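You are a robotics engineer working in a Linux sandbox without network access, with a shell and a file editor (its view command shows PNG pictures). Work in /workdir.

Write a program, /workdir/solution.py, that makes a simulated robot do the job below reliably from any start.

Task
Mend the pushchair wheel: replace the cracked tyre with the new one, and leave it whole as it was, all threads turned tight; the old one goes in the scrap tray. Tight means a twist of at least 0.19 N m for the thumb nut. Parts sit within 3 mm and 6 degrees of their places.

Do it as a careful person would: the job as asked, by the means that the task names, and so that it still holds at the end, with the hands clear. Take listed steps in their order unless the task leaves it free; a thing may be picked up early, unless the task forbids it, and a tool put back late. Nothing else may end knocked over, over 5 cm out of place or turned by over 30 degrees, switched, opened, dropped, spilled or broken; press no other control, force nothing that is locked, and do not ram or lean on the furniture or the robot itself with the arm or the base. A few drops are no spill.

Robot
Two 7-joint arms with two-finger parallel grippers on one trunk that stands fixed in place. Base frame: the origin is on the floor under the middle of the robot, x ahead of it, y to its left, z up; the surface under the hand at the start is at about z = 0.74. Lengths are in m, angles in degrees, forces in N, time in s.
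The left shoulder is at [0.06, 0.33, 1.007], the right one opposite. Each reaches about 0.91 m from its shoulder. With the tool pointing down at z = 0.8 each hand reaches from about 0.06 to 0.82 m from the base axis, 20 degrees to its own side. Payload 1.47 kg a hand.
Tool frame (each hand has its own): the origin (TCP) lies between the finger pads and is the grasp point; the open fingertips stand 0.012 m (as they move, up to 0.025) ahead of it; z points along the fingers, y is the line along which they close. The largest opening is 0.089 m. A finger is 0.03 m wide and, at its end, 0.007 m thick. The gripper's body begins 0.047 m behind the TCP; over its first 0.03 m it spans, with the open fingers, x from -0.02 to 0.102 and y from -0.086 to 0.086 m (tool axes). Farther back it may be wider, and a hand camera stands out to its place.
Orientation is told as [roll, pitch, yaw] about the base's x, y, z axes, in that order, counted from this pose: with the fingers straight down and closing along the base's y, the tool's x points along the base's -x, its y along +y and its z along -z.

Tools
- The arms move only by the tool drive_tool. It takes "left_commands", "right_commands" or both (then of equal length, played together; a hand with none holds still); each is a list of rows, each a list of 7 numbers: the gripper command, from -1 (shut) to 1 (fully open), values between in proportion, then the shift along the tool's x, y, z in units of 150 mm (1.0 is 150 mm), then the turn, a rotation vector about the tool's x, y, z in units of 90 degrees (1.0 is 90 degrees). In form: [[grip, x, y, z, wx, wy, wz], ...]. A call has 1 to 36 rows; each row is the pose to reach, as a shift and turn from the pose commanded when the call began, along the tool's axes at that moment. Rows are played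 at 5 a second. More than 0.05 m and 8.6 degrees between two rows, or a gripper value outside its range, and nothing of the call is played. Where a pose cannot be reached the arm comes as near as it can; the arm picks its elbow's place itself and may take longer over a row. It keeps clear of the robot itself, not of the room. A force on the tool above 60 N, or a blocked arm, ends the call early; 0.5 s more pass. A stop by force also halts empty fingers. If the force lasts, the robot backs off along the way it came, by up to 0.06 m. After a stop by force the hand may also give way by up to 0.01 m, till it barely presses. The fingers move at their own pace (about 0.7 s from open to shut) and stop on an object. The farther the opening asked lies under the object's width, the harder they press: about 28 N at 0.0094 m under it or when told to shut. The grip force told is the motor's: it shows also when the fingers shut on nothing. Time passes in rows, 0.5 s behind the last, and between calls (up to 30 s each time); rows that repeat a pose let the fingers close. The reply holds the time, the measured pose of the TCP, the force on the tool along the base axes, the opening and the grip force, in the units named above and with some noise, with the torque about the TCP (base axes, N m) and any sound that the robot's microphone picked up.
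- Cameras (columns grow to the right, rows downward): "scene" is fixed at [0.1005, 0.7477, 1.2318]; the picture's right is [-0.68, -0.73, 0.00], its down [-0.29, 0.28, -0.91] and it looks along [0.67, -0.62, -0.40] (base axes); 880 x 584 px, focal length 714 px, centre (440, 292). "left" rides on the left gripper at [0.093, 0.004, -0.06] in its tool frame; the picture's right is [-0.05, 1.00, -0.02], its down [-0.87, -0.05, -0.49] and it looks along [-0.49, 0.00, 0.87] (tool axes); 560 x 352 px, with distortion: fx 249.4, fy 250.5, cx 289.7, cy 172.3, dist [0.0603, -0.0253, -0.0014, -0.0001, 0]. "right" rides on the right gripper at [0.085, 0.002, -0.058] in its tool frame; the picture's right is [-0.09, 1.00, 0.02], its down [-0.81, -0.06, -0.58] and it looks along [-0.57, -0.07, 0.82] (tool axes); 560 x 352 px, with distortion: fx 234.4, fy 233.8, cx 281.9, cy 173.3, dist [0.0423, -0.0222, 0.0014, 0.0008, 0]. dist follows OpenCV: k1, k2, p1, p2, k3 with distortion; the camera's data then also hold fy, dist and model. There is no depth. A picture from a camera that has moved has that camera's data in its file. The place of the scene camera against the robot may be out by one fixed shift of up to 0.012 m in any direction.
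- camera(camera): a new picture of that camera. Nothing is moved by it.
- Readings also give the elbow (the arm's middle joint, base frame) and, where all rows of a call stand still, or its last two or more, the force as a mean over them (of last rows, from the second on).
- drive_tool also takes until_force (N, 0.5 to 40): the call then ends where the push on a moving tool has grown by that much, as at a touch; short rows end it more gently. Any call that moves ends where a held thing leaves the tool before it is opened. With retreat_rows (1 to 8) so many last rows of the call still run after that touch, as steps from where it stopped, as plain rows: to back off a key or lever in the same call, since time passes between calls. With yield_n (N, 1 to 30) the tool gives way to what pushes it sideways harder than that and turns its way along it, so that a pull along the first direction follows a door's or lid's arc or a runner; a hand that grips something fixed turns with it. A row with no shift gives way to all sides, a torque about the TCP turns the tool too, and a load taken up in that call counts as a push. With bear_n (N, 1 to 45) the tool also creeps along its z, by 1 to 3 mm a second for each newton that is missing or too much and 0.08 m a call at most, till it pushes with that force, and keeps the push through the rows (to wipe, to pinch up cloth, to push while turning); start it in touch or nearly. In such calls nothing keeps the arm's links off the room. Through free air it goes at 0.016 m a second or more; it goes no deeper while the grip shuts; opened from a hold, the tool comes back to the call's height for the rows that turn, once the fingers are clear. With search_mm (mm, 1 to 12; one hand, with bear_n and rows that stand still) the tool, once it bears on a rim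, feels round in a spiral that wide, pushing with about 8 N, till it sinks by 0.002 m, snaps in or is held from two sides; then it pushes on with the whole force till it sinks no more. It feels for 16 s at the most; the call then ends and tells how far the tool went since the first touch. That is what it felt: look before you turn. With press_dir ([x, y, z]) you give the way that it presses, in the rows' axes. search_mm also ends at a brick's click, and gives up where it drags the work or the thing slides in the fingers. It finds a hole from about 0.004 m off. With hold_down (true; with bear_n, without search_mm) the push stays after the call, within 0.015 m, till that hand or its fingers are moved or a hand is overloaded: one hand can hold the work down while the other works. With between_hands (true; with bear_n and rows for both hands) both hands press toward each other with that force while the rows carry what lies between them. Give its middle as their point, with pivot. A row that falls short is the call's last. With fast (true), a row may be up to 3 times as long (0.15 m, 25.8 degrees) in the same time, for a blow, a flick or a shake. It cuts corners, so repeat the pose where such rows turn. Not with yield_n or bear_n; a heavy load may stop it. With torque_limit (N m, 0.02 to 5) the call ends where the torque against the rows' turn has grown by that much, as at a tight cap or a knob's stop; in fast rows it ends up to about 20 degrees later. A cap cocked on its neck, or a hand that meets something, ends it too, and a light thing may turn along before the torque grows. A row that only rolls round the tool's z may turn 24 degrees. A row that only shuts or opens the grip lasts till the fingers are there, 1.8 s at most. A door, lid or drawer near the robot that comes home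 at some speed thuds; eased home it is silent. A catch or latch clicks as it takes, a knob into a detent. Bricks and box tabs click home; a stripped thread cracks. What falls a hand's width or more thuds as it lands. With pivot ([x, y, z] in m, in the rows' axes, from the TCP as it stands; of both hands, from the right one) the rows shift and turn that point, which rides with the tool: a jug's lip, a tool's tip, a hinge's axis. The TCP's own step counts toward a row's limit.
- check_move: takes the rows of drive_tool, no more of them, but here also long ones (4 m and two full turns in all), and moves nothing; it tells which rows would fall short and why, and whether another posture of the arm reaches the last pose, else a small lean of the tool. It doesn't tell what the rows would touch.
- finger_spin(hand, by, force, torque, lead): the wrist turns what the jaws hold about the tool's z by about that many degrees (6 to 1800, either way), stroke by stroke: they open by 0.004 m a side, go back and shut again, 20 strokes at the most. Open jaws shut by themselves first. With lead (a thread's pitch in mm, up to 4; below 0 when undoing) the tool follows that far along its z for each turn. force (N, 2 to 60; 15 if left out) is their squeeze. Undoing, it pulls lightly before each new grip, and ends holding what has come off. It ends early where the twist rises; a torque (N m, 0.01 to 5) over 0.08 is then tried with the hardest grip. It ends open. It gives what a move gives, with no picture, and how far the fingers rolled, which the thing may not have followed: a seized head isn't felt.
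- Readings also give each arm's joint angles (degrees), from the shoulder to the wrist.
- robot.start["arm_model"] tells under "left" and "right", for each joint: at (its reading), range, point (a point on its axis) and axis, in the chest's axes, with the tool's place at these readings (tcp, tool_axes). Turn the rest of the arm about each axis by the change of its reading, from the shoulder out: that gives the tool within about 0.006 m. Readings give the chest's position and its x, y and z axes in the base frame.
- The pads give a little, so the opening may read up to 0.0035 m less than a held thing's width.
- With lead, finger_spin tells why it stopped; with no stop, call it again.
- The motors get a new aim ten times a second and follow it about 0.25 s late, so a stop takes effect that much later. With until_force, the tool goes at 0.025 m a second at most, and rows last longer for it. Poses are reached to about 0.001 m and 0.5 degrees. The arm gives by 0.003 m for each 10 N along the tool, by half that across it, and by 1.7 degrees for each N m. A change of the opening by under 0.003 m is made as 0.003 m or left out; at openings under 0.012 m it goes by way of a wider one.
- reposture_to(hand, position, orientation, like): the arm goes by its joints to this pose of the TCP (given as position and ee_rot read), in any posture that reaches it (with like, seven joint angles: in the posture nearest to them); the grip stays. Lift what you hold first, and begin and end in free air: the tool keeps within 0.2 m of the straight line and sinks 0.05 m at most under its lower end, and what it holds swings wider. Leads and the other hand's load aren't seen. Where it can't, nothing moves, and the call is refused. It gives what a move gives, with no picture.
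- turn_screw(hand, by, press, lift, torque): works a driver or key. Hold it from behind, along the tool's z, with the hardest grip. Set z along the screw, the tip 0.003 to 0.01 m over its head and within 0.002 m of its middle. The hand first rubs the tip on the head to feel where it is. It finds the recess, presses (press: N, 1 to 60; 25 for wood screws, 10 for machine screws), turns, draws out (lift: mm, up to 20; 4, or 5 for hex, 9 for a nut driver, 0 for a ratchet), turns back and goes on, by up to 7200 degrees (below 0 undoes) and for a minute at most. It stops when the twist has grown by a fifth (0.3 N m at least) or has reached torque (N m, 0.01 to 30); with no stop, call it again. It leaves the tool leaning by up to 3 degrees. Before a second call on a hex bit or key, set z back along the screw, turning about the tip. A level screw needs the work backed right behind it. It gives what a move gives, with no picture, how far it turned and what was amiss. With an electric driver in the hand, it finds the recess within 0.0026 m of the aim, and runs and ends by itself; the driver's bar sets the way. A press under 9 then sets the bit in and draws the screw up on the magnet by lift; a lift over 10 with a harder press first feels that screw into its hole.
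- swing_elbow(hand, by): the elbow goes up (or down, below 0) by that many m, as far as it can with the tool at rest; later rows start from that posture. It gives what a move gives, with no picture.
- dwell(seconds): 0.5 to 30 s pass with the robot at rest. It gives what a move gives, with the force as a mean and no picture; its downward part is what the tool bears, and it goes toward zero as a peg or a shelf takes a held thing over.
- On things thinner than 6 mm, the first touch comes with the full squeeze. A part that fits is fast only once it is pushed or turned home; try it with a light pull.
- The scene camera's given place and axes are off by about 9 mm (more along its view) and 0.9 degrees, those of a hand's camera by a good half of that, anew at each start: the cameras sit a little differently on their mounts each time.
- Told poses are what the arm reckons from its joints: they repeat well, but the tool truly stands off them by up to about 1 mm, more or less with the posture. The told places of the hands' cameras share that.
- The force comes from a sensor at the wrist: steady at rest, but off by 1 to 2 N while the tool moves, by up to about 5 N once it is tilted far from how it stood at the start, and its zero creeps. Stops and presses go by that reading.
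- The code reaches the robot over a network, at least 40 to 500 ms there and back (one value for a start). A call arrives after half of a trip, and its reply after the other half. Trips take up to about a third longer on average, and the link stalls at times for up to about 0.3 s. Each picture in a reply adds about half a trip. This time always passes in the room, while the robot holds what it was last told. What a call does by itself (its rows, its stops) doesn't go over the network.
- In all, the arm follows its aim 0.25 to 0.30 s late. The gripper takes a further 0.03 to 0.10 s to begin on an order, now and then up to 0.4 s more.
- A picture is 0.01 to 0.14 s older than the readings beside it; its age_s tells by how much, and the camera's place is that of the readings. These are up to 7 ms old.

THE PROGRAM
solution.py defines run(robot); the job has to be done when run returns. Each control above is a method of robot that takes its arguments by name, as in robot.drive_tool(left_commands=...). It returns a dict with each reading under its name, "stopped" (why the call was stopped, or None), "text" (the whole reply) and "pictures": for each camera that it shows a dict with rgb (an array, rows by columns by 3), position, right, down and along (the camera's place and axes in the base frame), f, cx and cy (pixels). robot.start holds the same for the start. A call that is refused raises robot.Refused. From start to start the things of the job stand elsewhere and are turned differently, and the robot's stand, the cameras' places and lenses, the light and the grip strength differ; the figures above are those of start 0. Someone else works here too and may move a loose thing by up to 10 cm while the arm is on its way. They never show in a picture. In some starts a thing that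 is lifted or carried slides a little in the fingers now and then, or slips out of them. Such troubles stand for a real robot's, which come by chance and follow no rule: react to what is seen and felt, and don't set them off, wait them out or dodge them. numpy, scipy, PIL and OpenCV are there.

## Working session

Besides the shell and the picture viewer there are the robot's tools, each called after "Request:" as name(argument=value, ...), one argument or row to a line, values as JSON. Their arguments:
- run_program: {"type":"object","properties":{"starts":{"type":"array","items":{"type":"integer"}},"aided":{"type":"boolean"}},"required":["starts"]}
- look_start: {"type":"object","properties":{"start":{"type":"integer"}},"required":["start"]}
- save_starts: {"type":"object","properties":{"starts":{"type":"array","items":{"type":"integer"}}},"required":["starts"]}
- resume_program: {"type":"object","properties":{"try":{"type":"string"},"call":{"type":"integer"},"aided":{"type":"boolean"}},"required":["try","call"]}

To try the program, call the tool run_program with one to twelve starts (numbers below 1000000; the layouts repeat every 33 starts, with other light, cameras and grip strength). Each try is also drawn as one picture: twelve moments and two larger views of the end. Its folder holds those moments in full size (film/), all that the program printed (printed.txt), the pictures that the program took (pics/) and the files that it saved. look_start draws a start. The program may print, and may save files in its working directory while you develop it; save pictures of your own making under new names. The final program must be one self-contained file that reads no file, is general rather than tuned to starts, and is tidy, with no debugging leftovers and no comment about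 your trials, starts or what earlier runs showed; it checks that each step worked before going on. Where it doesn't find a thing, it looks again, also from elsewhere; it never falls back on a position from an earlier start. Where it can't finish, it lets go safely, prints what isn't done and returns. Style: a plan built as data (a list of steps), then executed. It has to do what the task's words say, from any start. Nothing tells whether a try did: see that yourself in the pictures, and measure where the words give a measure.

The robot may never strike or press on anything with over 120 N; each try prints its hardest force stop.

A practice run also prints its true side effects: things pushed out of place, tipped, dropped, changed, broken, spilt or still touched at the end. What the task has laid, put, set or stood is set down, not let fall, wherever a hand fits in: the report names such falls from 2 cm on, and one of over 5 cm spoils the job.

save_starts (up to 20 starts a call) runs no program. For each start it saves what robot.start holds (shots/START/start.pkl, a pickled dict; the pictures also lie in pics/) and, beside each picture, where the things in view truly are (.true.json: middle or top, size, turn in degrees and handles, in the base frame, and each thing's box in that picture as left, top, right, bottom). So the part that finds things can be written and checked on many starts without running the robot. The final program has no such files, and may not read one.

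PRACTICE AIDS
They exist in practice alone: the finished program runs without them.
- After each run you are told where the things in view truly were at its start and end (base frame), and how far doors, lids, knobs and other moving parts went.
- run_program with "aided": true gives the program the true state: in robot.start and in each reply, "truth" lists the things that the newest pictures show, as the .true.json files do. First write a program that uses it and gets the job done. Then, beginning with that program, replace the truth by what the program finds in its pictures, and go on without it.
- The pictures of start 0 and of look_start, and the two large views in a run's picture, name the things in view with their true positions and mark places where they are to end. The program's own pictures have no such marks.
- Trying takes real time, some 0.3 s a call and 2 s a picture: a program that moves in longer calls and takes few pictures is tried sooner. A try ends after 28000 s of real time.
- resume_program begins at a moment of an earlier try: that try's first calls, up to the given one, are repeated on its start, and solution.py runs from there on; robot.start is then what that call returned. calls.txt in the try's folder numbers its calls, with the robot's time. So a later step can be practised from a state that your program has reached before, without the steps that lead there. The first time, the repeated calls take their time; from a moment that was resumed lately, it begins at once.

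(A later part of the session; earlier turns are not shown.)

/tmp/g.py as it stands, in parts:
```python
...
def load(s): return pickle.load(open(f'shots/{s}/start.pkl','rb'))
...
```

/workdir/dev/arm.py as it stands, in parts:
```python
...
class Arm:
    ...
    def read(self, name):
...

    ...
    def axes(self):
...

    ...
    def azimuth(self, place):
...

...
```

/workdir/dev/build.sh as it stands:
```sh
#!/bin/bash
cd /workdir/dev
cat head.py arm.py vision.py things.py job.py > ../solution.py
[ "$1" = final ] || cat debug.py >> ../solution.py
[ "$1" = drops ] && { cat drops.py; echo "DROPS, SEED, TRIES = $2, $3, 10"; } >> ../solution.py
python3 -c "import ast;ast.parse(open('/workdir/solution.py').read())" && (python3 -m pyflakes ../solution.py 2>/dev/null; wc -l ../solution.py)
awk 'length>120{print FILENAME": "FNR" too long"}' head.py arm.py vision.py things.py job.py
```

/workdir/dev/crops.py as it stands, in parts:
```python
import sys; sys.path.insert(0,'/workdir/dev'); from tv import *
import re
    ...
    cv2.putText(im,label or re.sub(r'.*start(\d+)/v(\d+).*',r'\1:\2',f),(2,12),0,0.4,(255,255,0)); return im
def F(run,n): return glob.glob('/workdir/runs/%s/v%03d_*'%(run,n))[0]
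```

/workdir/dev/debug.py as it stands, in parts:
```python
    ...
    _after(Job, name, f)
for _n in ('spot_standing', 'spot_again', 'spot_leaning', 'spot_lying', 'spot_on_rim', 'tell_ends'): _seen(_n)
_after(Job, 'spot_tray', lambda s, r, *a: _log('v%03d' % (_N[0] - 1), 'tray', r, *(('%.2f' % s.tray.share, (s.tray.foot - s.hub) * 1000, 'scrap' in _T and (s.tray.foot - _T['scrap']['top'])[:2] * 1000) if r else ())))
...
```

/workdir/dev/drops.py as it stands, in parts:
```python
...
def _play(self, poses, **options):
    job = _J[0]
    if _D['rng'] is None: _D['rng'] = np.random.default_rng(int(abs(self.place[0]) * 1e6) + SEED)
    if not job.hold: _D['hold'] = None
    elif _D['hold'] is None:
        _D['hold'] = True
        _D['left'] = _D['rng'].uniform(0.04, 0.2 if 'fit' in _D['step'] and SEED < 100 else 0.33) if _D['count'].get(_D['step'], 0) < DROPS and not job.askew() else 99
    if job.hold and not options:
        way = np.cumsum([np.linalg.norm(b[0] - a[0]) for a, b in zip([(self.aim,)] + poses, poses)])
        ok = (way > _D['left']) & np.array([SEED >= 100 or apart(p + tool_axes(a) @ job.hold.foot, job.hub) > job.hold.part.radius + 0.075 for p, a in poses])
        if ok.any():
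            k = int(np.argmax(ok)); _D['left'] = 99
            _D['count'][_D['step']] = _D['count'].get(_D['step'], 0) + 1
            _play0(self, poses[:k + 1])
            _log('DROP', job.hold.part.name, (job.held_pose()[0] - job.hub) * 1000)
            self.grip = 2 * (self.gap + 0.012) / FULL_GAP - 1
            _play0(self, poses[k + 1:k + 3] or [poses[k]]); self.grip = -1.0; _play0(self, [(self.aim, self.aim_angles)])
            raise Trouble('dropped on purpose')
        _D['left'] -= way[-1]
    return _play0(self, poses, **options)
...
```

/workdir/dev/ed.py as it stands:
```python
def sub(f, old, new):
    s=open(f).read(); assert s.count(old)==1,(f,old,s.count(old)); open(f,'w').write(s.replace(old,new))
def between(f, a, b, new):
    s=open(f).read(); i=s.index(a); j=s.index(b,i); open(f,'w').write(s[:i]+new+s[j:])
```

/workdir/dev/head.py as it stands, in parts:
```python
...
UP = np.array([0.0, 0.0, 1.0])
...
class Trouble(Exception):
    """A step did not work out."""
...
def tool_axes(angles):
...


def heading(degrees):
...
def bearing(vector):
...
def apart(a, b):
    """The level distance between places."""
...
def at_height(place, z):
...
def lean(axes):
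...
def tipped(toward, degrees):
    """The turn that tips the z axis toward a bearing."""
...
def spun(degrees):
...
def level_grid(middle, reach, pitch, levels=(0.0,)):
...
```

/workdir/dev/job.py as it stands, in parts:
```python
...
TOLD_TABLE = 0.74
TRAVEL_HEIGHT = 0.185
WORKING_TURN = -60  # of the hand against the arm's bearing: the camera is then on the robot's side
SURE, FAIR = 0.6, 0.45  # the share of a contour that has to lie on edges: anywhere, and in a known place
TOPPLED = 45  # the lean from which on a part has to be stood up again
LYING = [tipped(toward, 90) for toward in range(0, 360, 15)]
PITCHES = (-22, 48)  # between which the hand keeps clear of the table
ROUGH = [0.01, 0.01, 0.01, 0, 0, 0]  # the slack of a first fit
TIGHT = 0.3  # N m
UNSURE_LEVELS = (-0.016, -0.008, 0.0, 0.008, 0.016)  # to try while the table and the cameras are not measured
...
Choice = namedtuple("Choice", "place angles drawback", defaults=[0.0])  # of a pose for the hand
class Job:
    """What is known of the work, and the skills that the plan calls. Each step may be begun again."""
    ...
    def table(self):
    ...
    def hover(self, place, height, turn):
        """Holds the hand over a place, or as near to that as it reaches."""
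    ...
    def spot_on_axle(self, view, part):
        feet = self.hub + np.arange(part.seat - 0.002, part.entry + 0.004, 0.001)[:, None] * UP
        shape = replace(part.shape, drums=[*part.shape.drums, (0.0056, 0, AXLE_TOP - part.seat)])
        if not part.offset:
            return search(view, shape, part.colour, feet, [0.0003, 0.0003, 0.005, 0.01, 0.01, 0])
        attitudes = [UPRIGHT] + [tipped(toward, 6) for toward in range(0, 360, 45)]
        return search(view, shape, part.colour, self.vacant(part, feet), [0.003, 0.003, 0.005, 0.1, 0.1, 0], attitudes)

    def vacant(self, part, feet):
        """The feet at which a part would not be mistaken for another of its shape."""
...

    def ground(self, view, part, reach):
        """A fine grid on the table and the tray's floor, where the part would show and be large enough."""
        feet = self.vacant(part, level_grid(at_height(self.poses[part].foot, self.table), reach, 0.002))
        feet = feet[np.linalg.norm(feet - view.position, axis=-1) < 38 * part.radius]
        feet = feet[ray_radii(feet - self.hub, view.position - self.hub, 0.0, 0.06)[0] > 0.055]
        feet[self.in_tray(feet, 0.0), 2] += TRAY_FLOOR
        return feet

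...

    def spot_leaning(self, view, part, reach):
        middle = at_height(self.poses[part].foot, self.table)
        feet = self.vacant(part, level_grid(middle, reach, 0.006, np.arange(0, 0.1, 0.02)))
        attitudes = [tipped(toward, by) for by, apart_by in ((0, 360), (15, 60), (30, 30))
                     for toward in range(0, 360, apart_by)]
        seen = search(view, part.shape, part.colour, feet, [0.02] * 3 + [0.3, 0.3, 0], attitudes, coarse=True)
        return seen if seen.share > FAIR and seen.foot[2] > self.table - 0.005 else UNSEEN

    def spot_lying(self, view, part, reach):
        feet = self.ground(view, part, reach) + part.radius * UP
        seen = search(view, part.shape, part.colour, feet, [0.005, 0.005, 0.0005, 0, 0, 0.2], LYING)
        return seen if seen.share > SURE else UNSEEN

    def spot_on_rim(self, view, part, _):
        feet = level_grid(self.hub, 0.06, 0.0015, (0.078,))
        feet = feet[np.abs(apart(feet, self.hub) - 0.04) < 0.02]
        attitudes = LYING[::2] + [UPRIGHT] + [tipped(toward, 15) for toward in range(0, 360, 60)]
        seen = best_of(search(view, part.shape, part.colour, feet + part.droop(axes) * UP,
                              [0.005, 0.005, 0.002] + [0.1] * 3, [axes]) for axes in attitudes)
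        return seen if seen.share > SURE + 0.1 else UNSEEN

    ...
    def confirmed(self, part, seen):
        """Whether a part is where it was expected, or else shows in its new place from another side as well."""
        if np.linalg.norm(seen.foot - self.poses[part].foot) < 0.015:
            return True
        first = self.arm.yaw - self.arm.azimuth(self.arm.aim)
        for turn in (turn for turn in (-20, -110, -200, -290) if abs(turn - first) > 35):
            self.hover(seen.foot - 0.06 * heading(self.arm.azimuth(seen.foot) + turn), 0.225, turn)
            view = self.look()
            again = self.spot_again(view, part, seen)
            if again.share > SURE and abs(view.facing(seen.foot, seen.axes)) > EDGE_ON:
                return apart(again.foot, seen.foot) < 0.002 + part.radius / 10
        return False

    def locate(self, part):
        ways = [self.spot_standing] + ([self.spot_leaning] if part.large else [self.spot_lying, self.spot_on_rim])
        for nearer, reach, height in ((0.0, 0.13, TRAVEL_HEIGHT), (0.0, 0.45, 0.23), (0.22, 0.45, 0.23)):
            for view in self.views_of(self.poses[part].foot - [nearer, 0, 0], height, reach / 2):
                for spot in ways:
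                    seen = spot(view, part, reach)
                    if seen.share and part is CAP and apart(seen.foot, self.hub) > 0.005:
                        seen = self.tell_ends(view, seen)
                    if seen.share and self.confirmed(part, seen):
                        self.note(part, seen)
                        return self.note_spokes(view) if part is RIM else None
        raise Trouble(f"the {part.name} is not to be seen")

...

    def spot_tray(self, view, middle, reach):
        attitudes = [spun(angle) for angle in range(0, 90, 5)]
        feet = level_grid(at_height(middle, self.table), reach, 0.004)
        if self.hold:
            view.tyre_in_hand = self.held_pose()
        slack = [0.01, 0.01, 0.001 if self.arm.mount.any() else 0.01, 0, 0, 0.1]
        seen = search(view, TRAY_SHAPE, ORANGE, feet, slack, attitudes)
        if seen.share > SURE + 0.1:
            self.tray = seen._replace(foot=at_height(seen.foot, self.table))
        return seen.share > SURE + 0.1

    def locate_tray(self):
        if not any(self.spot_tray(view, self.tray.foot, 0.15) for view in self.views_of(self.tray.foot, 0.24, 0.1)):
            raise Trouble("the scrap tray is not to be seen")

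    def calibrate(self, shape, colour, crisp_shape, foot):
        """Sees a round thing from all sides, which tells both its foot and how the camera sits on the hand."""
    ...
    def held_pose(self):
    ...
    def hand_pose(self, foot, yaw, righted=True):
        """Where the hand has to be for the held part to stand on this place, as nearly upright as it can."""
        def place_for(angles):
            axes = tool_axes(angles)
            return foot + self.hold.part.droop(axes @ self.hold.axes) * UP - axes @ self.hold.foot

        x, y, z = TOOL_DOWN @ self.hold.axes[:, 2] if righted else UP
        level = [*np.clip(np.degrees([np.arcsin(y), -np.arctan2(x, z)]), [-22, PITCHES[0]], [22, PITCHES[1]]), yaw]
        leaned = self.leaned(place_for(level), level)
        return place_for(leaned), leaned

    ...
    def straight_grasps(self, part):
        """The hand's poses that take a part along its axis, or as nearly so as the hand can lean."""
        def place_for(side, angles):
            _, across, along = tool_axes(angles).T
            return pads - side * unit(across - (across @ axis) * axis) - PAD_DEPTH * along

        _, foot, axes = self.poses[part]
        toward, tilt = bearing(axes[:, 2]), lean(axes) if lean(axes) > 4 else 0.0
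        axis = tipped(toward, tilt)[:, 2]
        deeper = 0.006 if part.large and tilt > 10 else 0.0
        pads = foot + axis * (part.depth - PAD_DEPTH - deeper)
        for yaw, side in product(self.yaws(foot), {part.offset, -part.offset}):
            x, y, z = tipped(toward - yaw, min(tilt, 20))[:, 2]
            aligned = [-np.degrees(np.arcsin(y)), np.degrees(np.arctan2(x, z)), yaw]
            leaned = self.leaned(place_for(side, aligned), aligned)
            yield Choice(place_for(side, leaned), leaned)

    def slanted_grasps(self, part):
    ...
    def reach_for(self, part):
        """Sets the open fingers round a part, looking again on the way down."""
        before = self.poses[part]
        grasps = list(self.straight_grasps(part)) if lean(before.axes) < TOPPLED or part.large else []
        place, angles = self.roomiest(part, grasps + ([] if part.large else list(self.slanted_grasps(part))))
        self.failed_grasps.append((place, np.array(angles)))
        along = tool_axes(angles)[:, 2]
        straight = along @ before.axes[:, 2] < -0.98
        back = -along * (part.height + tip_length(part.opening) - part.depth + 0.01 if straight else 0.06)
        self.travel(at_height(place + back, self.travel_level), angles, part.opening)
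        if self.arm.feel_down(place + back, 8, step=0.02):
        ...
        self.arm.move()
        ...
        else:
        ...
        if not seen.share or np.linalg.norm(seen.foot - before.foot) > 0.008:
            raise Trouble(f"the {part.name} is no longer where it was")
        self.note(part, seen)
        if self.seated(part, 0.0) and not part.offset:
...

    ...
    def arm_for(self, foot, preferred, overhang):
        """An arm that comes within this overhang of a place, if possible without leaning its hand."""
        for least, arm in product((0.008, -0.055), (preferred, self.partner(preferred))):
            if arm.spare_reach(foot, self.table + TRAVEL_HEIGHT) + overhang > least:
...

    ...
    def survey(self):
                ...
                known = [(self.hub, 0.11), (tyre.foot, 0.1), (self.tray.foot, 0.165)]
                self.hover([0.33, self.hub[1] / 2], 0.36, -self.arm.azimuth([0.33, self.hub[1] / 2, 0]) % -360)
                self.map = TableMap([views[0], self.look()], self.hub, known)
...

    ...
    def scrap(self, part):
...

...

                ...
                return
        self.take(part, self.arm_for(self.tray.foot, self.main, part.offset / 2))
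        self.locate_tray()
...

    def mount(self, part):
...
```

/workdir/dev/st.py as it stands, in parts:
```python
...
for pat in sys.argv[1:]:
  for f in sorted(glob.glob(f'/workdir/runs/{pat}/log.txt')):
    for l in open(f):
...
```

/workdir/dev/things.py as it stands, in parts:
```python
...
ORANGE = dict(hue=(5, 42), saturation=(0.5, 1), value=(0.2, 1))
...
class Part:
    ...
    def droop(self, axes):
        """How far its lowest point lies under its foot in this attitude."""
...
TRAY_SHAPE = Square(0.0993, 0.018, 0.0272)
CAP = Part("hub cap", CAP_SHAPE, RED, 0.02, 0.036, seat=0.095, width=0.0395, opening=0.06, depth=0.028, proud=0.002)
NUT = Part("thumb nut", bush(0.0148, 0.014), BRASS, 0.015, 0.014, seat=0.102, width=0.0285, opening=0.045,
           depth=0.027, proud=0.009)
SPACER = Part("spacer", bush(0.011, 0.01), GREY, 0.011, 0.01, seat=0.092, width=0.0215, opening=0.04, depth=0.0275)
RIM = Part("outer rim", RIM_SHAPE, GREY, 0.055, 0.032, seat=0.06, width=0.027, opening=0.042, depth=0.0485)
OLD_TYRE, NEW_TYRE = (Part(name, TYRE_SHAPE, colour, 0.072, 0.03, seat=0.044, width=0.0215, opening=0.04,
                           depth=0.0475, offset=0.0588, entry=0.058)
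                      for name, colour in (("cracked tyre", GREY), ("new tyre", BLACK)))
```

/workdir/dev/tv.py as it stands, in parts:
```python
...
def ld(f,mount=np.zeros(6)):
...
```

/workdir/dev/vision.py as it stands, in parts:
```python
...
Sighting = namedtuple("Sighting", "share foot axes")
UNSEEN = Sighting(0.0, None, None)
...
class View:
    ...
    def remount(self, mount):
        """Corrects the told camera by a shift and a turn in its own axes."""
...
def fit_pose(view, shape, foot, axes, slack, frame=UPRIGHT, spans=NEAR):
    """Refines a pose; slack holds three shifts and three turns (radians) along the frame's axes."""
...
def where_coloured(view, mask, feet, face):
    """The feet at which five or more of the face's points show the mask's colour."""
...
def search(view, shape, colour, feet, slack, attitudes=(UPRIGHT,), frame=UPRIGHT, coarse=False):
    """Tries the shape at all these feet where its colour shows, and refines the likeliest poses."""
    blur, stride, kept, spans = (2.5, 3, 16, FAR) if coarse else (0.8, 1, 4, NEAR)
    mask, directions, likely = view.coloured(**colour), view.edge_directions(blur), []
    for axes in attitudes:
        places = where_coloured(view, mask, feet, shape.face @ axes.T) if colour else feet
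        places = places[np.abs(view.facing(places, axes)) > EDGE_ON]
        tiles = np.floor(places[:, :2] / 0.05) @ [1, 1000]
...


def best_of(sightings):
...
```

View /tmp/m.png

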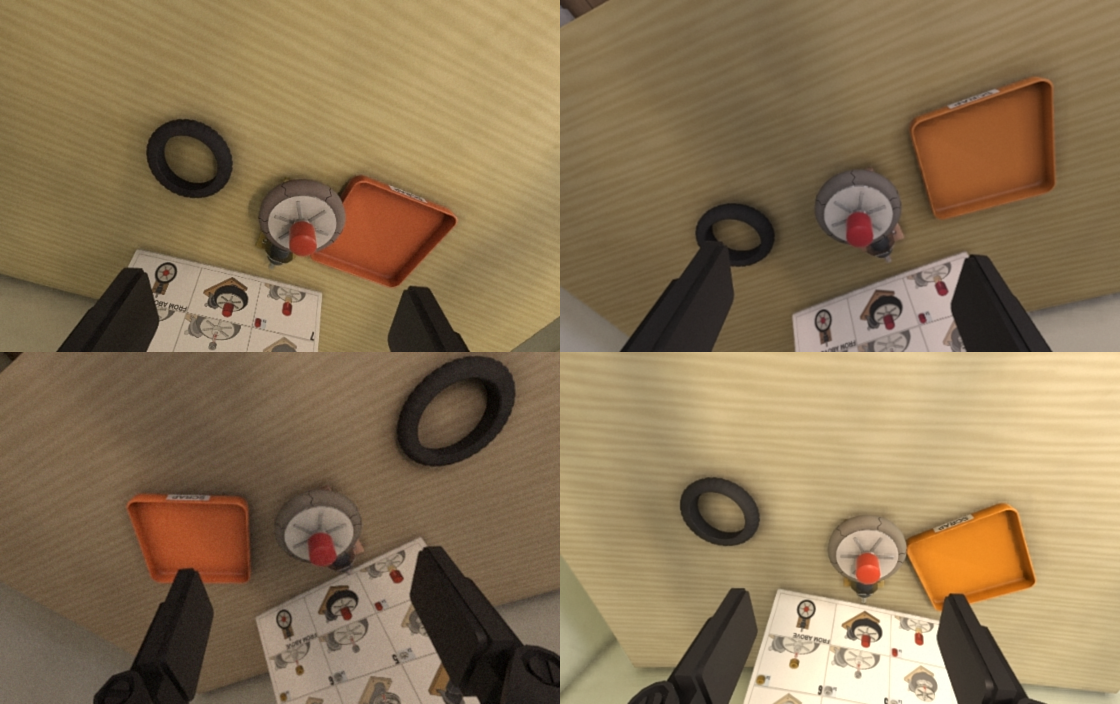

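```bash
cd /workdir/dev; cat > /tmp/e.py <<'E'
import sys; sys.path.insert(0,'/workdir/dev')
from ed import *
sub('job.py','self.hover([0.33, self.hub[1] / 2], 0.36, -self.arm.azimuth([0.33, self.hub[1] / 2, 0]) % -360)','self.hover(BETWEEN_ARMS, 0.36, -10)')
sub('job.py','TRAVEL_HEIGHT = 0.185\n','TRAVEL_HEIGHT = 0.185\nBETWEEN_ARMS = (0.36, 0.0)\n')
sub('vision.py','''    """Tries the shape at all these feet where its colour shows, and refines the likeliest poses."""
''','''    """Tries the shape at those of the feet where its colour shows, and refines the likeliest poses.

    feet is one set of places for all the attitudes, or a set for each.
    """
''')
sub('vision.py','''    for axes in attitudes:
        places = where_coloured(view, mask, feet, shape.face @ axes.T) if colour else feet
''','''    for axes, places in zip(attitudes, np.broadcast_to(feet, (len(attitudes), *np.shape(feet)[-2:]))):
        places = where_coloured(view, mask, places, shape.face @ axes.T) if colour else places
''')
sub('job.py','''        if not part.offset:
            return search(view, shape, part.colour, feet, [0.0003, 0.0003, 0.005, 0.01, 0.01, 0])
''','''        if not part.offset:
            return best_of(search(view, shape, part.colour, levels, [0.0003, 0.0003, 0.005, 0.01, 0.01, 0])
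                           for levels in np.split(feet, [5]))
''')
between('job.py','    def spot_leaning(','    def spot_lying(','''    def spot_leaning(self, view, part, reach):
        middle = at_height(self.poses[part].foot, self.table)
        feet = self.vacant(part, level_grid(middle, reach, 0.006, np.arange(0, 0.1, 0.02)))
        attitudes = [tipped(toward, by) for by, apart_by in ((0, 360), (15, 60), (30, 30))
                     for toward in range(0, 360, apart_by)]
        return self.spot_among(view, part, feet[self.clear_of_wheel(part, feet)], attitudes)

    def spot_propped(self, view, part, _):
        attitudes = [tipped(toward, by) for by in (40, 55, 70) for toward in range(0, 360, 15)]
        feet = [level_grid(self.hub + 0.08 * heading(bearing(axes[:, 2])), 0.036, 0.006,
                           part.droop(axes) + np.array([-0.008, 0.003, 0.014])) for axes in attitudes]
        return self.spot_among(view, part, feet, attitudes)

    def spot_among(self, view, part, feet, attitudes):
        seen = search(view, part.shape, part.colour, feet, [0.02] * 3 + [0.3, 0.3, 0.1], attitudes, coarse=True)
        return seen if seen.share > FAIR and self.clear_of_wheel(part, seen.foot) else UNSEEN

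''')
sub('job.py','''    def ground(self, view''','''    def clear_of_wheel(self, part, feet):
        """At which feet a large part that is not on the axle's line would sink into neither wheel nor table."""
        above = feet[..., 2] - self.table
        return (above > -0.005) & ((apart(feet, self.hub) > 0.05) | (above > 0.035) & (part.offset > 0))

    def ground(self, view''')
sub('job.py','''        seen = best_of(search(view, part.shape, part.colour, feet + part.droop(axes) * UP,
                              [0.005, 0.005, 0.002] + [0.1] * 3, [axes]) for axes in attitudes)
''','''        seen = best_of(search(view, part.shape, part.colour, feet + part.droop(axes) * UP,
                              [0.005, 0.005, 0.002] + [0.1] * 3, [axes]) for axes in attitudes)
''')
sub('job.py','''        ways = [self.spot_standing] + ([self.spot_leaning] if part.large else [self.spot_lying, self.spot_on_rim])
''','''        ways = [self.spot_leaning, self.spot_propped] if part.large else [self.spot_lying, self.spot_on_rim]
''')
sub('job.py','for spot in ways:','for spot in (self.spot_standing, *ways):')
between('job.py','    def spot_tray(','    def locate_tray(','''    def spot_tray(self, view, middle, reach):
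        """Returns whether the tray shows, and notes its place if that is a new one."""
        if self.hold:
            view.tyre_in_hand = self.held_pose()
            again = fit_pose(view, TRAY_SHAPE, *self.tray[1:], [0.002, 0.002, 0.001, 0, 0, 0.02])
            if again.share > SURE + 0.1 and apart(again.foot, self.tray.foot) < 0.005:
                return True
        attitudes = [spun(angle) for angle in range(0, 90, 5)]
        feet = level_grid(at_height(middle, self.table), reach, 0.004)
        slack = [0.01, 0.01, 0.001 if self.arm.mount.any() else 0.01, 0, 0, 0.1]
        seen = search(view, TRAY_SHAPE, ORANGE, feet, slack, attitudes)
        if seen.share > SURE + 0.1:
            self.tray = seen._replace(foot=at_height(seen.foot, self.table))
        return seen.share > SURE + 0.1

''')
sub('job.py','self.arm_for(self.tray.foot, self.main, part.offset / 2)','self.arm_for(self.tray.foot, self.main, part.offset)')
sub('job.py','product((0.008, -0.055)','product((-0.01, -0.055)')
sub('job.py','if possible without leaning its hand.','if possible hardly leaning its hand.')
sub('debug.py',"'spot_leaning', ","'spot_leaning', 'spot_propped', ")
E
python3 /tmp/e.py; ./build.sh; cat > oj.py <<'E'
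"""offline Job from a pickle"""
import sys; sys.path.insert(0,'/workdir/dev')
from crops import *
import tv, time
exec(open('/workdir/dev/job.py').read(), tv.__dict__)
from tv import *
PARTS={p.name:p for p in (CAP,NUT,SPACER,RIM,OLD_TYRE,NEW_TYRE)}
def oj(run,n):
    v=ld(F(run,n)); d=v.d; v.remount(d['mount']); j=Job.__new__(Job); j.hub=d['hub']; j.tray=Sighting(*d['tray'])
    j.poses={PARTS[k]:Sighting(*s) for k,s in d['poses'].items()}; j.hold=None
    return j,v
def show(j,v,p,s):
    t=v.d['truth'].get({'spacer':'axle spacer'}.get(p.name,p.name))
    return 'none' if not s.share else '%.2f lean %.0f/%s err %s'%(s.share,lean(s.axes),t['tilt'],((s.foot+p.height/2*s.axes[:,2]-t['centre'])*1000).round(1))
E
cat > /tmp/c.py <<'E'
import sys; sys.path.insert(0,'/workdir/dev')
from oj import *
j,v=oj('023_start49',30); print(show(j,v,SPACER,j.spot_on_axle(v,SPACER)))
for n in (31,32,34,35,36,37,38,39,41,43):
    j,v=oj('023_start61',n); t=time.time()
    print(n,show(j,v,RIM,j.spot_leaning(v,RIM,0.13)),'|',show(j,v,RIM,j.spot_propped(v,RIM,0.13)),round(time.time()-t,1))
E
python3 /tmp/c.py
```

```text
1487 ../solution.py
0.79 lean 0/0 err [-0.4 -1.1 -0.6]
31 0.49 lean 47/59 err [ 3.1  0.1 -9.8] | 0.96 lean 59/59 err [ 0.5 -0.1 -0.7] 1.3
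32 0.47 lean 30/59 err [  1.2 -72.7 -32.8] | 0.71 lean 59/59 err [-3.4 10.4 18.6] 1.2
34 0.52 lean 32/59 err [ 87.3 -63.2 -13.3] | 0.46 lean 40/59 err [125.5 -18.  -28.9] 1.3
35 0.56 lean 37/59 err [138.6  20.6  59.1] | 0.56 lean 45/59 err [ 0.  -1.1 -0.2] 1.4
36 0.81 lean 43/59 err [ -7.8 -15.3 -24.9] | 0.73 lean 57/59 err [ 2.8  1.9 -0.9] 1.3
37 0.58 lean 19/59 err [ 13.3 137.7  52.9] | 0.74 lean 83/59 err [-30.9 160.8  17.6] 1.4
38 0.91 lean 59/59 err [ 0.6 -0.3 -0.6] | 0.93 lean 59/59 err [ 0.6 -0.4 -0.7] 1.4
39 0.51 lean 29/59 err [ 37.2 -76.7 -19.1] | 0.59 lean 42/59 err [167.4  77.4   0.4] 1.3
41 none | 0.53 lean 40/59 err [ 94.3 -27.2 -25.3] 1.3
43 none | none 1.3
```

```bash
cd /workdir/dev; cat > /tmp/e.py <<'E'
import sys; sys.path.insert(0,'/workdir/dev')
from ed import *
between('job.py','    def spot_leaning(','    def spot_lying(','''    def spot_leaning(self, view, part, reach):
        """Seeks a large part that rests on something: gently tipped anywhere, or propped against the wheel."""
        middle = at_height(self.poses[part].foot, self.table)
        anywhere = self.vacant(part, level_grid(middle, reach, 0.006, np.arange(0, 0.1, 0.02)))
        gentle = [tipped(toward, by) for by, each in ((0, 360), (15, 60), (30, 30)) for toward in range(0, 360, each)]
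        steep = [tipped(toward, by) for by in (40, 55, 70) for toward in range(0, 360, 15)]
        at_wheel = [level_grid(self.hub + 0.08 * heading(bearing(axes[:, 2])), 0.036, 0.006,
                               part.droop(axes) + np.array([-0.008, 0.003, 0.014])) for axes in steep]
        sightings = [search(view, part.shape, part.colour, feet, [0.02] * 3 + [0.3, 0.3, 0.1], attitudes, coarse=True)
                     for feet, attitudes in ((anywhere[self.clear_of_wheel(part, anywhere)], gentle), (at_wheel, steep))]
        return best_of(seen for seen in sightings if seen.share > FAIR and self.clear_of_wheel(part, seen.foot))

''')
sub('job.py','''        ways = [self.spot_leaning, self.spot_propped] if part.large else [self.spot_lying, self.spot_on_rim]
''','''        ways = [self.spot_standing] + ([self.spot_leaning] if part.large else [self.spot_lying, self.spot_on_rim])
''')
sub('job.py','for spot in (self.spot_standing, *ways):','for spot in ways:')
sub('debug.py',"'spot_leaning', 'spot_propped', ","'spot_leaning', ")
sub('job.py','''        anywhere = self.vacant(part, level_grid(middle, reach, 0.006, np.arange(0, 0.1, 0.02)))
''','''        near = self.vacant(part, level_grid(middle, reach, 0.006, np.arange(0, 0.1, 0.02)))
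''')
sub('job.py','anywhere[self.clear_of_wheel(part, anywhere)]','near[self.clear_of_wheel(part, near)]')
sub('job.py','''        if np.linalg.norm(seen.foot - self.poses[part].foot) < 0.015:
''','''        if self.poses[part].share and np.linalg.norm(seen.foot - self.poses[part].foot) < 0.015:
''')
sub('job.py','''            raise Trouble(f"the {part.name} is no longer where it was")
''','''            self.poses[part] = before._replace(share=0.0)
            raise Trouble(f"the {part.name} is no longer where it was")
''')
sub('job.py','''            x, y, z = tipped(toward - yaw, min(tilt, 20))[:, 2]
            aligned = [-np.degrees(np.arcsin(y)), np.degrees(np.arctan2(x, z)), yaw]
            leaned = self.leaned(place_for(side, aligned), aligned)
            yield Choice(place_for(side, leaned), leaned)
''','''            x, y, z = tipped(toward - yaw, tilt)[:, 2]
            aligned = [*np.clip(np.degrees([-np.arcsin(y), np.arctan2(x, z)]), *LEANS), yaw]
            leaned = self.leaned(place_for(side, aligned), aligned)
            yield Choice(place_for(side, leaned), leaned, 100 * (1 + tool_axes(aligned)[:, 2] @ axis))
''')
sub('job.py','PITCHES = (-22, 48)  # between which the hand keeps clear of the table\n','''PITCHES = (-22, 48)  # between which the hand keeps clear of the table
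LEANS = ((-22, PITCHES[0]), (22, PITCHES[1]))  # the hand's least and greatest roll and pitch
''')
sub('job.py','[-22, PITCHES[0]], [22, PITCHES[1]])','*LEANS)')
sub('drops.py','''        if ok.any():
''','''        if SEED >= 200:
            r = np.array([apart(p + tool_axes(a) @ job.hold.foot, job.hub) for p, a in poses]); r0 = apart(job.held_pose()[0], job.hub)
            want = 0.0 + 0.36 * (_D['left'] % 0.29)
            ok = ((r - want) * (r0 - want) < 0) & (_D['left'] < 50) & (job.hold.part.large or SEED >= 300); way = 0 * way
        if ok.any():
''')
E
python3 /tmp/e.py; ./build.sh drops 1 200
```

```text
1518 ../solution.py
```

Request:
run_program(
  starts=[55,60,61,53,45,47,49,50],
  aided=true,
)

```text
start 55: the program ran to its end; ended at 804 s after 311 calls; force stops 0; side effects: none; picture: runs/024_start55/film.png
truly, at the start (base frame, m): new tyre middle [0.524, 0.265, 0.764], turned -76.0 degrees; outer rim middle [0.651, 0.073, 0.825], turned -85.0 degrees; hub cap middle [0.651, 0.073, 0.862], turned -85.0 degrees; cracked tyre middle [0.651, 0.073, 0.808], turned -85.0 degrees; scrap top [0.613, -0.151, 0.753], turned -129.0 degrees; scrap tray middle [0.613, -0.151, 0.763], turned -129.0 degrees
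truly, at the end (base frame, m): inner rim middle [0.651, 0.072, 0.798], turned -119.0 degrees; new tyre middle [0.639, 0.106, 0.811], turned -56.0 degrees; outer rim middle [0.505, 0.04, 0.765], turned -94.0 degrees; axle spacer middle [0.654, 0.225, 0.754], turned -71.0 degrees; hub cap middle [0.459, 0.134, 0.767], turned -65.0 degrees; cracked tyre middle [0.612, -0.152, 0.768], turned -93.0 degrees; scrap top [0.613, -0.151, 0.753], turned -129.0 degrees
Not done: fit the new tyre; fit the outer rim, turned as it was; fit the spacer; fit the thumb nut and turn it tight; fit the hub cap and press it home; take the hands clear

start 60: the program ran to its end; ended at 688 s after 297 calls; force stops 0; side effects: none; picture: runs/024_start60/film.png
truly, at the start (base frame, m): inner rim middle [0.682, -0.166, 0.78], turned -85.0 degrees; new tyre middle [0.657, -0.451, 0.746], turned 45.0 degrees; outer rim middle [0.682, -0.166, 0.807], turned -85.0 degrees; hub cap middle [0.682, -0.166, 0.844], turned -85.0 degrees; cracked tyre middle [0.682, -0.166, 0.79], turned -85.0 degrees; scrap top [0.717, 0.047, 0.735], turned -58.0 degrees; scrap tray middle [0.717, 0.047, 0.745], turned -58.0 degrees
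truly, at the end (base frame, m): inner rim middle [0.682, -0.165, 0.78], turned -73.0 degrees; new tyre middle [0.682, -0.165, 0.79], turned -138.0 degrees; outer rim middle [0.813, -0.259, 0.747], turned -179.0 degrees; axle spacer middle [0.619, -0.426, 0.741], turned -173.0 degrees; thumb nut middle [0.546, -0.082, 0.738], turned 112.0 degrees; hub cap middle [0.526, -0.202, 0.75], turned -75.0 degrees; cracked tyre middle [0.718, 0.047, 0.75], turned -104.0 degrees; scrap top [0.717, 0.047, 0.735], turned -58.0 degrees
Not done: fit the outer rim, turned as it was; fit the spacer; fit the thumb nut and turn it tight; fit the hub cap and press it home; take the hands clear

start 61: the program ran to its end; ended at 1193 s after 490 calls; force stops 0; side effects: none; picture: runs/024_start61/film.png
truly, at the start (base frame, m): new tyre middle [0.455, 0.457, 0.765], turned -34.0 degrees; outer rim middle [0.637, 0.284, 0.826], turned -77.0 degrees; hub cap middle [0.637, 0.284, 0.862], turned -77.0 degrees; cracked tyre middle [0.637, 0.284, 0.809], turned -77.0 degrees; scrap top [0.654, 0.004, 0.754], turned -79.0 degrees; scrap tray middle [0.654, 0.004, 0.764], turned -79.0 degrees
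truly, at the end (base frame, m): new tyre middle [0.636, 0.284, 0.809], turned 9.0 degrees; outer rim middle [0.637, 0.284, 0.826], turned -14.0 degrees; axle spacer middle [0.534, 0.147, 0.76], turned -51.0 degrees; thumb nut middle [0.618, 0.444, 0.757], turned -71.0 degrees; hub cap middle [0.518, 0.334, 0.768], turned -75.0 degrees; cracked tyre middle [0.492, 0.273, 0.807], turned -56.0 degrees; scrap top [0.521, 0.282, 0.805], turned 36.0 degrees
Not done: fit the spacer; fit the thumb nut and turn it tight; fit the hub cap and press it home; take the hands clear

start 53: the program ran to its end; ended at 1035 s after 397 calls; force stops 0; side effects: none; picture: runs/024_start53/film.png
truly, at the start (base frame, m): new tyre middle [0.702, 0.378, 0.756], turned -63.0 degrees; outer rim middle [0.695, 0.116, 0.817], turned -94.0 degrees; hub cap middle [0.695, 0.116, 0.854], turned -94.0 degrees; cracked tyre middle [0.695, 0.116, 0.8], turned -94.0 degrees; scrap top [0.661, -0.085, 0.745], turned -90.0 degrees; scrap tray middle [0.661, -0.085, 0.755], turned -90.0 degrees
truly, at the end (base frame, m): new tyre middle [0.695, 0.117, 0.8], turned -97.0 degrees; outer rim middle [0.694, 0.116, 0.817], turned -97.0 degrees; hub cap middle [0.695, 0.116, 0.854], turned -94.0 degrees; cracked tyre middle [0.661, -0.088, 0.76], turned -145.0 degrees; scrap top [0.662, -0.087, 0.745], turned -91.0 degrees
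The wheel is mended, and the cracked tyre lies in the scrap tray.

start 45: the program ran to its end; ended at 1299 s after 473 calls; force stops 0; side effects: wr tyre old was dropped, not set down; picture: runs/024_start45/film.png
truly, at the start (base frame, m): new tyre middle [0.62, -0.285, 0.752], turned -26.0 degrees; outer rim middle [0.649, -0.078, 0.813], turned -96.0 degrees; hub cap middle [0.649, -0.078, 0.85], turned -96.0 degrees; cracked tyre middle [0.649, -0.078, 0.796], turned -96.0 degrees; scrap top [0.677, 0.082, 0.741], turned -97.0 degrees
truly, at the end (base frame, m): inner rim middle [0.649, -0.078, 0.786], turned -95.0 degrees; new tyre middle [0.384, 0.095, 0.752], turned -8.0 degrees; outer rim middle [0.522, -0.111, 0.753], turned -69.0 degrees; axle spacer middle [0.503, 0.035, 0.742], turned -28.0 degrees; thumb nut middle [0.523, -0.176, 0.744], turned 84.0 degrees; hub cap middle [0.478, -0.021, 0.756], turned -78.0 degrees; cracked tyre middle [0.663, -0.022, 0.8], turned -79.0 degrees; scrap top [0.677, 0.083, 0.741], turned -97.0 degrees
Not done: put the cracked tyre in the scrap tray; fit the new tyre; fit the outer rim, turned as it was; fit the spacer; fit the thumb nut and turn it tight; fit the hub cap and press it home; take the hands clear

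start 47: the program ran to its end; ended at 798 s after 339 calls; force stops 0; side effects: none; picture: runs/024_start47/film.png
truly, at the start (base frame, m): inner rim middle [0.644, 0.162, 0.798], turned -81.0 degrees; new tyre middle [0.555, 0.37, 0.764], turned -75.0 degrees; outer rim middle [0.644, 0.162, 0.825], turned -81.0 degrees; hub cap middle [0.644, 0.162, 0.862], turned -81.0 degrees; cracked tyre middle [0.644, 0.162, 0.808], turned -81.0 degrees; scrap top [0.629, -0.108, 0.753], turned -70.0 degrees; scrap tray middle [0.629, -0.108, 0.763], turned -70.0 degrees
truly, at the end (base frame, m): inner rim middle [0.644, 0.161, 0.798], turned -77.0 degrees; new tyre middle [0.649, 0.188, 0.807], turned -53.0 degrees; outer rim middle [0.407, 0.044, 0.765], turned -17.0 degrees; axle spacer middle [0.487, 0.133, 0.754], turned -39.0 degrees; thumb nut middle [0.497, 0.223, 0.756], turned -79.0 degrees; hub cap middle [0.481, -0.021, 0.767], turned 74.0 degrees; cracked tyre middle [0.637, -0.139, 0.768], turned -95.0 degrees; scrap top [0.634, -0.138, 0.753], turned -67.0 degrees
Not done: fit the new tyre; fit the outer rim, turned as it was; fit the spacer; fit the thumb nut and turn it tight; fit the hub cap and press it home; take the hands clear

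start 49: the program ran to its end; ended at 796 s after 355 calls; force stops 0; side effects: none; picture: runs/024_start49/film.png
truly, at the start (base frame, m): new tyre middle [0.655, -0.006, 0.751], turned -115.0 degrees; outer rim middle [0.625, 0.243, 0.812], turned -81.0 degrees; hub cap middle [0.625, 0.243, 0.849], turned -81.0 degrees; cracked tyre middle [0.625, 0.243, 0.795], turned -81.0 degrees; scrap top [0.603, 0.462, 0.74], turned -85.0 degrees; scrap tray middle [0.603, 0.462, 0.75], turned -85.0 degrees
truly, at the end (base frame, m): inner rim middle [0.625, 0.243, 0.785], turned -95.0 degrees; new tyre middle [0.621, 0.212, 0.796], turned -95.0 degrees; outer rim middle [0.521, 0.181, 0.752], turned -96.0 degrees; axle spacer middle [0.476, 0.322, 0.741], turned -103.0 degrees; thumb nut middle [0.536, 0.111, 0.743], turned 83.0 degrees; hub cap middle [0.466, 0.241, 0.755], turned -56.0 degrees; cracked tyre middle [0.604, 0.463, 0.755], turned -50.0 degrees; scrap top [0.604, 0.462, 0.74], turned -85.0 degrees
Not done: fit the new tyre; fit the outer rim, turned as it was; fit the spacer; fit the thumb nut and turn it tight; fit the hub cap and press it home; take the hands clear

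start 50: the program ran to its end; ended at 4335 s after 1732 calls; force stops 0; side effects: none; picture: runs/024_start50/film.png
truly, at the start (base frame, m): new tyre middle [0.637, 0.371, 0.76], turned -25.0 degrees; outer rim middle [0.635, 0.159, 0.821], turned -92.0 degrees; hub cap middle [0.635, 0.159, 0.858], turned -92.0 degrees; cracked tyre middle [0.635, 0.159, 0.804], turned -92.0 degrees; scrap top [0.649, -0.067, 0.749], turned -73.0 degrees
truly, at the end (base frame, m): inner rim middle [0.635, 0.159, 0.794], turned -92.0 degrees; new tyre middle [0.637, 0.371, 0.76], turned -25.0 degrees; outer rim middle [0.598, 0.149, 0.852], turned -95.0 degrees; axle spacer middle [0.48, 0.137, 0.75], turned -55.0 degrees; thumb nut middle [0.491, 0.229, 0.752], turned 84.0 degrees; hub cap middle [0.51, 0.06, 0.764], turned 64.0 degrees; cracked tyre middle [0.635, 0.159, 0.804], turned -92.0 degrees; scrap top [0.649, -0.067, 0.749], turned -73.0 degrees
Not done: take the outer rim off; put the cracked tyre in the scrap tray; fit the new tyre; fit the outer rim, turned as it was; fit the spacer; fit the thumb nut and turn it tight; fit the hub cap and press it home; take the hands clear
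```

```bash
cd /workdir/dev; cat > dr.py <<'E'
"""dr.py RUN: each drop, where the part came to rest, and the troubles after it"""
import sys,glob,re,pickle,numpy as np,itertools
for d in sorted(glob.glob('/workdir/runs/%s_*'%sys.argv[1])):
    L=open(d+'/log.txt').read().split('\n'); print('--',d.split('start')[1])
    idx=[i for i,l in enumerate(L) if '] DROP' in l or (len(sys.argv)>2 and 'TROUBLE' in l and ('left the tool' in l or 'slipped' in l))]
    for i,k in zip(idx,idx[1:]+[len(L)]):
        n=next((int(m.group(1)) for l in L[i:] for m in [re.search(r'\] v(\d+) spot',l)] if m),None)
        name=next((x for x in ('cracked tyre','new tyre','outer rim','hub cap','thumb nut','spacer') if any(x in l for l in [next((q for q in L[i:] if 'spot_' in q),'')])),None)
        if n is None: continue
        p=pickle.load(open(glob.glob(d+'/v%03d_*'%n)[0],'rb')); t=p['truth'][{'spacer':'axle spacer'}.get(name,name)]
        tr=[re.sub(r'the |'+name+r'| \[.*|stopped in row \d+ \(\w+ hand\)|arm did not arrive','',l.split('TROUBLE ')[1])[:34].strip() for l in L[i+1:k] if 'TROUBLE' in l and 'purpose' not in l]
        r=re.findall(r'-?\d+\.',L[i].split(name)[-1])
        print(' ',name,'r%.0f'%np.hypot(float(r[0]),float(r[1])) if 'DROP' in L[i] else '','v%d'%n,((t['centre']-p['hub'])*1000).round().astype(int),'tilt',t['tilt'],'; '.join('%dx %s'%(len(list(g)),x) for x,g in itertools.groupby(tr))[:200])
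E
python3 dr.py 024
```

```text
-- 45
  outer rim r118 v33 [-127  -32   16] tilt 0 
  cracked tyre r62 v40 [  5 103  76] tilt 90 2x is no longer where it was; 7x met something on its way down
-- 47
  outer rim r87 v32 [-82 -38  49] tilt 59 
  cracked tyre r60 v45 [-32 -59  49] tilt 35 
  new tyre r0 v61 [ 5 26 58] tilt 37 6x caught on something; 1x hand met something on way to; 2x caught on something
-- 49
  outer rim r108 v32 [-103  -61   16] tilt 0 1x cracked tyre caught on something
  cracked tyre r97 v42 [ 12 105  52] tilt 20 
  new tyre r93 v58 [ -1 -23  58] tilt 39 9x caught on something
-- 50
  outer rim r29 v32 [-37 -10 107] tilt 31 9x is not to be seen
-- 53
  outer rim r113 v32 [-110  -67   32] tilt 20 
  cracked tyre r101 v45 [  -5 -121   40] tilt 19 2x left : place is out of reach
  new tyre r66 v60 [  0 128  16] tilt 0 
  outer rim r76 v77 [-184  -78   17] tilt 180 
-- 55
  outer rim r120 v32 [-146  -33   16] tilt 0 
  new tyre r32 v49 [-8 23 58] tilt 40 3x caught on something; 1x is no longer where it was; 5x caught on something
-- 60
  outer rim r83 v32 [-79 -66  47] tilt 52 
  cracked tyre r33 v45 [ 1 33 64] tilt 20 
  new tyre r94 v60 [   1 -109   43] tilt 28 1x outer rim is no longer where it wa
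  outer rim r60 v75 [131 -93  16] tilt 0 1x right : place is out of reach; 7x neither arm reaches far enough
-- 61
  outer rim r112 v32 [ -73 -101   17] tilt 0 2x cracked tyre caught on something
  cracked tyre r127 v45 [  42 -131   33] tilt 16 
  new tyre r91 v61 [-63  52  47] tilt 32 
  outer rim r57 v73 [-57 -94  47] tilt 49 6x hand met something on way to space; 1x spacer did not slide on; 3x spacer met something on its way do; 1x spacer has slipped out of fingers
```

```bash
cd /workdir/dev; ./lg 024_start53 v077 32 150 | grep -v "feel F\|swing"; echo; ./lg 024_start61 "== fit the spacer" 22 150| grep -v "swing\|lift the"; echo;  ./lg 024_start60 v075 14 250 | grep -v "swing\|lift the" | tail -6
```

```text
[ 674] v077 spot_standing outer rim False 0.00 true [-184. -77.8 16.8] tilt 180 
[ 674] v077 spot_leaning outer rim True 0.82 [-185.2 -78.2 2.5] lean 6.0 err [-0.1 0.9 1.6] tilt 180 yaw -91.0 
[ 678] v078 spot_again outer rim True 0.89 [-186. -78.1 3.5] lean 4.0 err [-1.9 0.8 2.8] tilt 180 yaw -91.0 
[ 678] spokes 24.7 -91.0
[ 678] roomiest outer rim [-181.8 -74.3 50.7] [ -3.7 -4.7 -60.5]
[ 688] v079 spot_standing outer rim True 0.66 [-184.2 -76.8 -0.1] lean 0.0 err [-0.2 1. -0.9] tilt 180 yaw -91.0 
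[ 690] v080 between outer rim 0.57
[ 694] v081 hold outer rim True 0.51/0.51 [-0.9 0.3 48.1] lean [-2.1 2.5] gap 28.1 err [-0.5 1. -0.4] tilt 178 yaw -87.0
[ 694] roomiest outer rim [ 0.9 3.3 108. ] [ -2.1 -2.5 -60.3]
[ 697] v082 hold outer rim True 0.61/0.68 [-1.4 0.3 47.8] lean [-1.6 1.6] gap 28.1 err [0.4 0. 0.1] tilt 177 yaw -112.0
[ 700] v083 hold outer rim True 0.64/0.68 [-1.6 0.3 48. ] lean [-1.4 1. ] gap 28.1 err [-0.1 -0.3 -0.2] tilt 177 yaw -112.0
[ 706] feel True rel [ 0.3 0.3 48.5] h 151.5 F [0.9 0.5 0.1] gap 27.6
[ 719] drive_tool ['bear_n', 'search_mm'] ['the left tool went since the first touch: [0.0004, 0.0007, -0.0427]', 'stopped in row 3 (left hand): it sa
[ 724] v084 spot_standing outer rim True 0.85 [-0. -0.1 60.6] lean 0.7 err [-0.1 -0.1 -0.2] tilt 180 yaw -113.0 
[ 724] spokes -16.7 -113.0
[ 724] roomiest outer rim [ -0. -0.1 109.1] [ 0. 0. -60.]
[ 730] v085 spot_standing outer rim True 0.70 [-0. 0. 59.2] lean 0.3 err [-0. -0.1 -1.5] tilt 180 yaw -113.0 
[ 732] v085 between outer rim 0.70
[ 739] v086 spot_standing outer rim True 0.77 [-0.2 0.2 61. ] lean 1.0 err [-0.4 0.2 0.2] tilt 180 yaw -97.0 
[ 739] spokes -17.7 -97.0
[ 739] == fit the spacer
[ 742] v087 spot_standing spacer True 0.93 [-172.1 -55. -0. ] lean 0.0 err [-1.1 -0.2 -0.8] tilt 0 yaw -97.0 
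[ 742] roomiest spacer [-172.1 -55. 27.5] [ 0. -0. -60.]
[ 751] v088 spot_standing spacer True 0.95 [-171.6 -55.2 -0. ] lean 0.0 err [-0.6 -0.4 -0.8] tilt 0 yaw -97.0 
[ 753] v089 between spacer 1.00
[ 758] v090 hold spacer True 0.99/0.99 [ 0.3 -0.2 27.5] lean [-0. 0.1] gap 21.6 err [-0.8 -0.2 -0.8] tilt 0 yaw -97.0
[ 758] roomiest spacer [ 0.3 -0.2 119.5] [ -0. -0.1 -60. ]
[ 761] v091 hold spacer True 0.96/0.96 [ 0.4 -0. 27.4] lean [0.3 0.3] gap 21.6 err [-0.1 -0.1 -0.3] tilt 0 yaw -95.0

[ 919] == fit the spacer
[ 922] v118 spot_standing spacer True 0.96 [ -61.1 -178.5 -0. ] lean 0.0 err [ 0.6 -0.7 -0.6] tilt 0 yaw -122.0 
[ 924] v119 spot_again spacer True 0.95 [ -61.3 -178.4 -0.1] lean 0.3 err [ 0.3 -0.7 -0.7] tilt 0 yaw -122.0 
[ 924] roomiest spacer [ -61.1 -178.5 27.5] [ 0. 0. -30.]
[ 933] feel True rel [0.3 0.1 8. ] h 52.5 F [0.2 0.1 0.9] gap 39.1
[ 933] TROUBLE the hand met something on the way to the spacer ['mount', 'take', 'pick_with', 'pick', 'reach_for']
[ 936] == fit the spacer
[ 938] v120 spot_standing spacer True 0.95 [ -61.5 -178.5 -0. ] lean 0.0 err [ 0.1 -0.7 -0.6] tilt 0 yaw -122.0 
[ 938] roomiest spacer [ -61.5 -178.5 27.5] [ 0. 0. -210.]
[ 950] feel True rel [ 0.7 -0.2 7.9] h 52.4 F [0.3 0.3 1.2] gap 40.5
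[ 950] TROUBLE the hand met something on the way to the spacer ['mount', 'take', 'pick_with', 'pick', 'reach_for']
[ 953] == fit the spacer
[ 958] v121 spot_standing spacer True 0.95 [ -61.2 -178.6 -0. ] lean 0.0 err [ 0.4 -0.9 -0.6] tilt 0 yaw -122.0 
[ 958] roomiest spacer [ -61.2 -178.6 27.5] [ -0. 0. -260.]
[ 973] feel True rel [ 0.8 -0.3 7.5] h 52.0 F [-0.1 0.9 3. ] gap 39.6
[ 973] TROUBLE the hand met something on the way to the spacer ['mount', 'take', 'pick_with', 'pick', 'reach_for']
[ 976] == fit the spacer
[ 983] v122 spot_standing spacer True 0.95 [ -61.5 -178.6 -0. ] lean 0.0 err [ 0.1 -0.9 -0.6] tilt 0 yaw -122.0 
[ 983] roomiest spacer [ -61.5 -178.6 27.5] [ -0. 0. -280.]

[ 664] TROUBLE the right arm did not arrive: the place is out of reach ['align_rim', 'mount', 'take', 'pick_with', 'pick', 'reach_for', 'travel']
[ 665] == fit the outer rim, turned as it was
[ 667] v077 spot_standing outer rim True 0.98 [131.5 -93.3 0.2] lean 0.0 err [0.7 0. 0.4] tilt 0 yaw -179.0 
[ 667] spokes 27.2 -179.0
[ 667] TROUBLE neither arm reaches far enough ['align_rim', 'mount', 'take', 'arm_for']
[ 669] == fit the outer rim, turned as it was
```

```bash
cd /workdir/dev; grep "True\|TROUBLE" ../runs/024_start45/log.txt | sed -n '/v040/,$p' | sed 's/  */ /g' | cut -c8-130 | grep -v "tray True" | awk '/spot_again|TROUBLE|hold|standing/' | head -16
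```

```text
v061 spot_again cracked tyre True 0.93 [ -28.6 -206.9 -1. ] lean 0.3 err [ -33.1 -309.5 -62.5] tilt 90 yaw -7.0 
TROUBLE the cracked tyre is no longer where it was ['scrap', 'take', 'pick_with', 'pick', 'reach_for']
v083 spot_again cracked tyre True 0.58 [ 79.2 -186.5 99.8] lean 41.6 err [ 84.6 -289.1 34.6] tilt 90 yaw -7.0 
v093 spot_again cracked tyre True 0.94 [ -29.6 -207.5 -1.2] lean 0.2 err [ -34.2 -310. -62.7] tilt 90 yaw -7.0 
TROUBLE the cracked tyre is no longer where it was ['scrap', 'take', 'pick_with', 'pick', 'reach_for']
v115 spot_again cracked tyre True 0.56 [ 50.1 -165. 118.5] lean 37.6 err [ 54.7 -267.5 53.9] tilt 90 yaw -7.0 
v121 spot_again cracked tyre True 0.92 [ -29.7 -207.8 -1.1] lean 0.3 err [ -34.4 -310.3 -62.6] tilt 90 yaw -7.0 
v122 spot_again cracked tyre True 0.72 [ -30.4 -206.6 0.4] lean 0.8 err [ -34.9 -309.3 -61. ] tilt 90 yaw -7.0 
v124 hold cracked tyre True 0.66/0.66 [ -0.2 -58.8 49.3] lean [-0.2 0.7] gap 21.6 err [ -34.7 -308.8 74.3] tilt 90 yaw -7.0
v126 hold cracked tyre True 0.67/0.67 [ -0.4 -59.1 48.6] lean [0. 0.5] gap 21.6 err [ 13.8 103.6 87.6] tilt 50 yaw -77.0
v129 hold cracked tyre True 0.68/0.69 [ -0.9 -59.3 48.3] lean [0.1 0.5] gap 21.6 err [ 13.5 102.7 -4.7] tilt 50 yaw -77.0
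TROUBLE the cracked tyre met something on its way down ['scrap', 'set_down', 'avoid']
v131 hold cracked tyre True 0.67/0.67 [ -0.8 -59.2 48.2] lean [0.3 0.5] gap 21.2 err [ 14.9 101.8 87.5] tilt 50 yaw -77.0
v134 hold cracked tyre True 0.68/0.68 [ -0.4 -59.3 48.2] lean [0.6 0.5] gap 21.2 err [ 14.7 102.1 -4.4] tilt 50 yaw -77.0
TROUBLE the cracked tyre met something on its way down ['scrap', 'set_down', 'avoid']
v136 hold cracked tyre True 0.68/0.68 [ -0.7 -59.3 47.6] lean [1.6 0.5] gap 20.7 err [ 14.9 103.1 89.5] tilt 50 yaw -78.0
```

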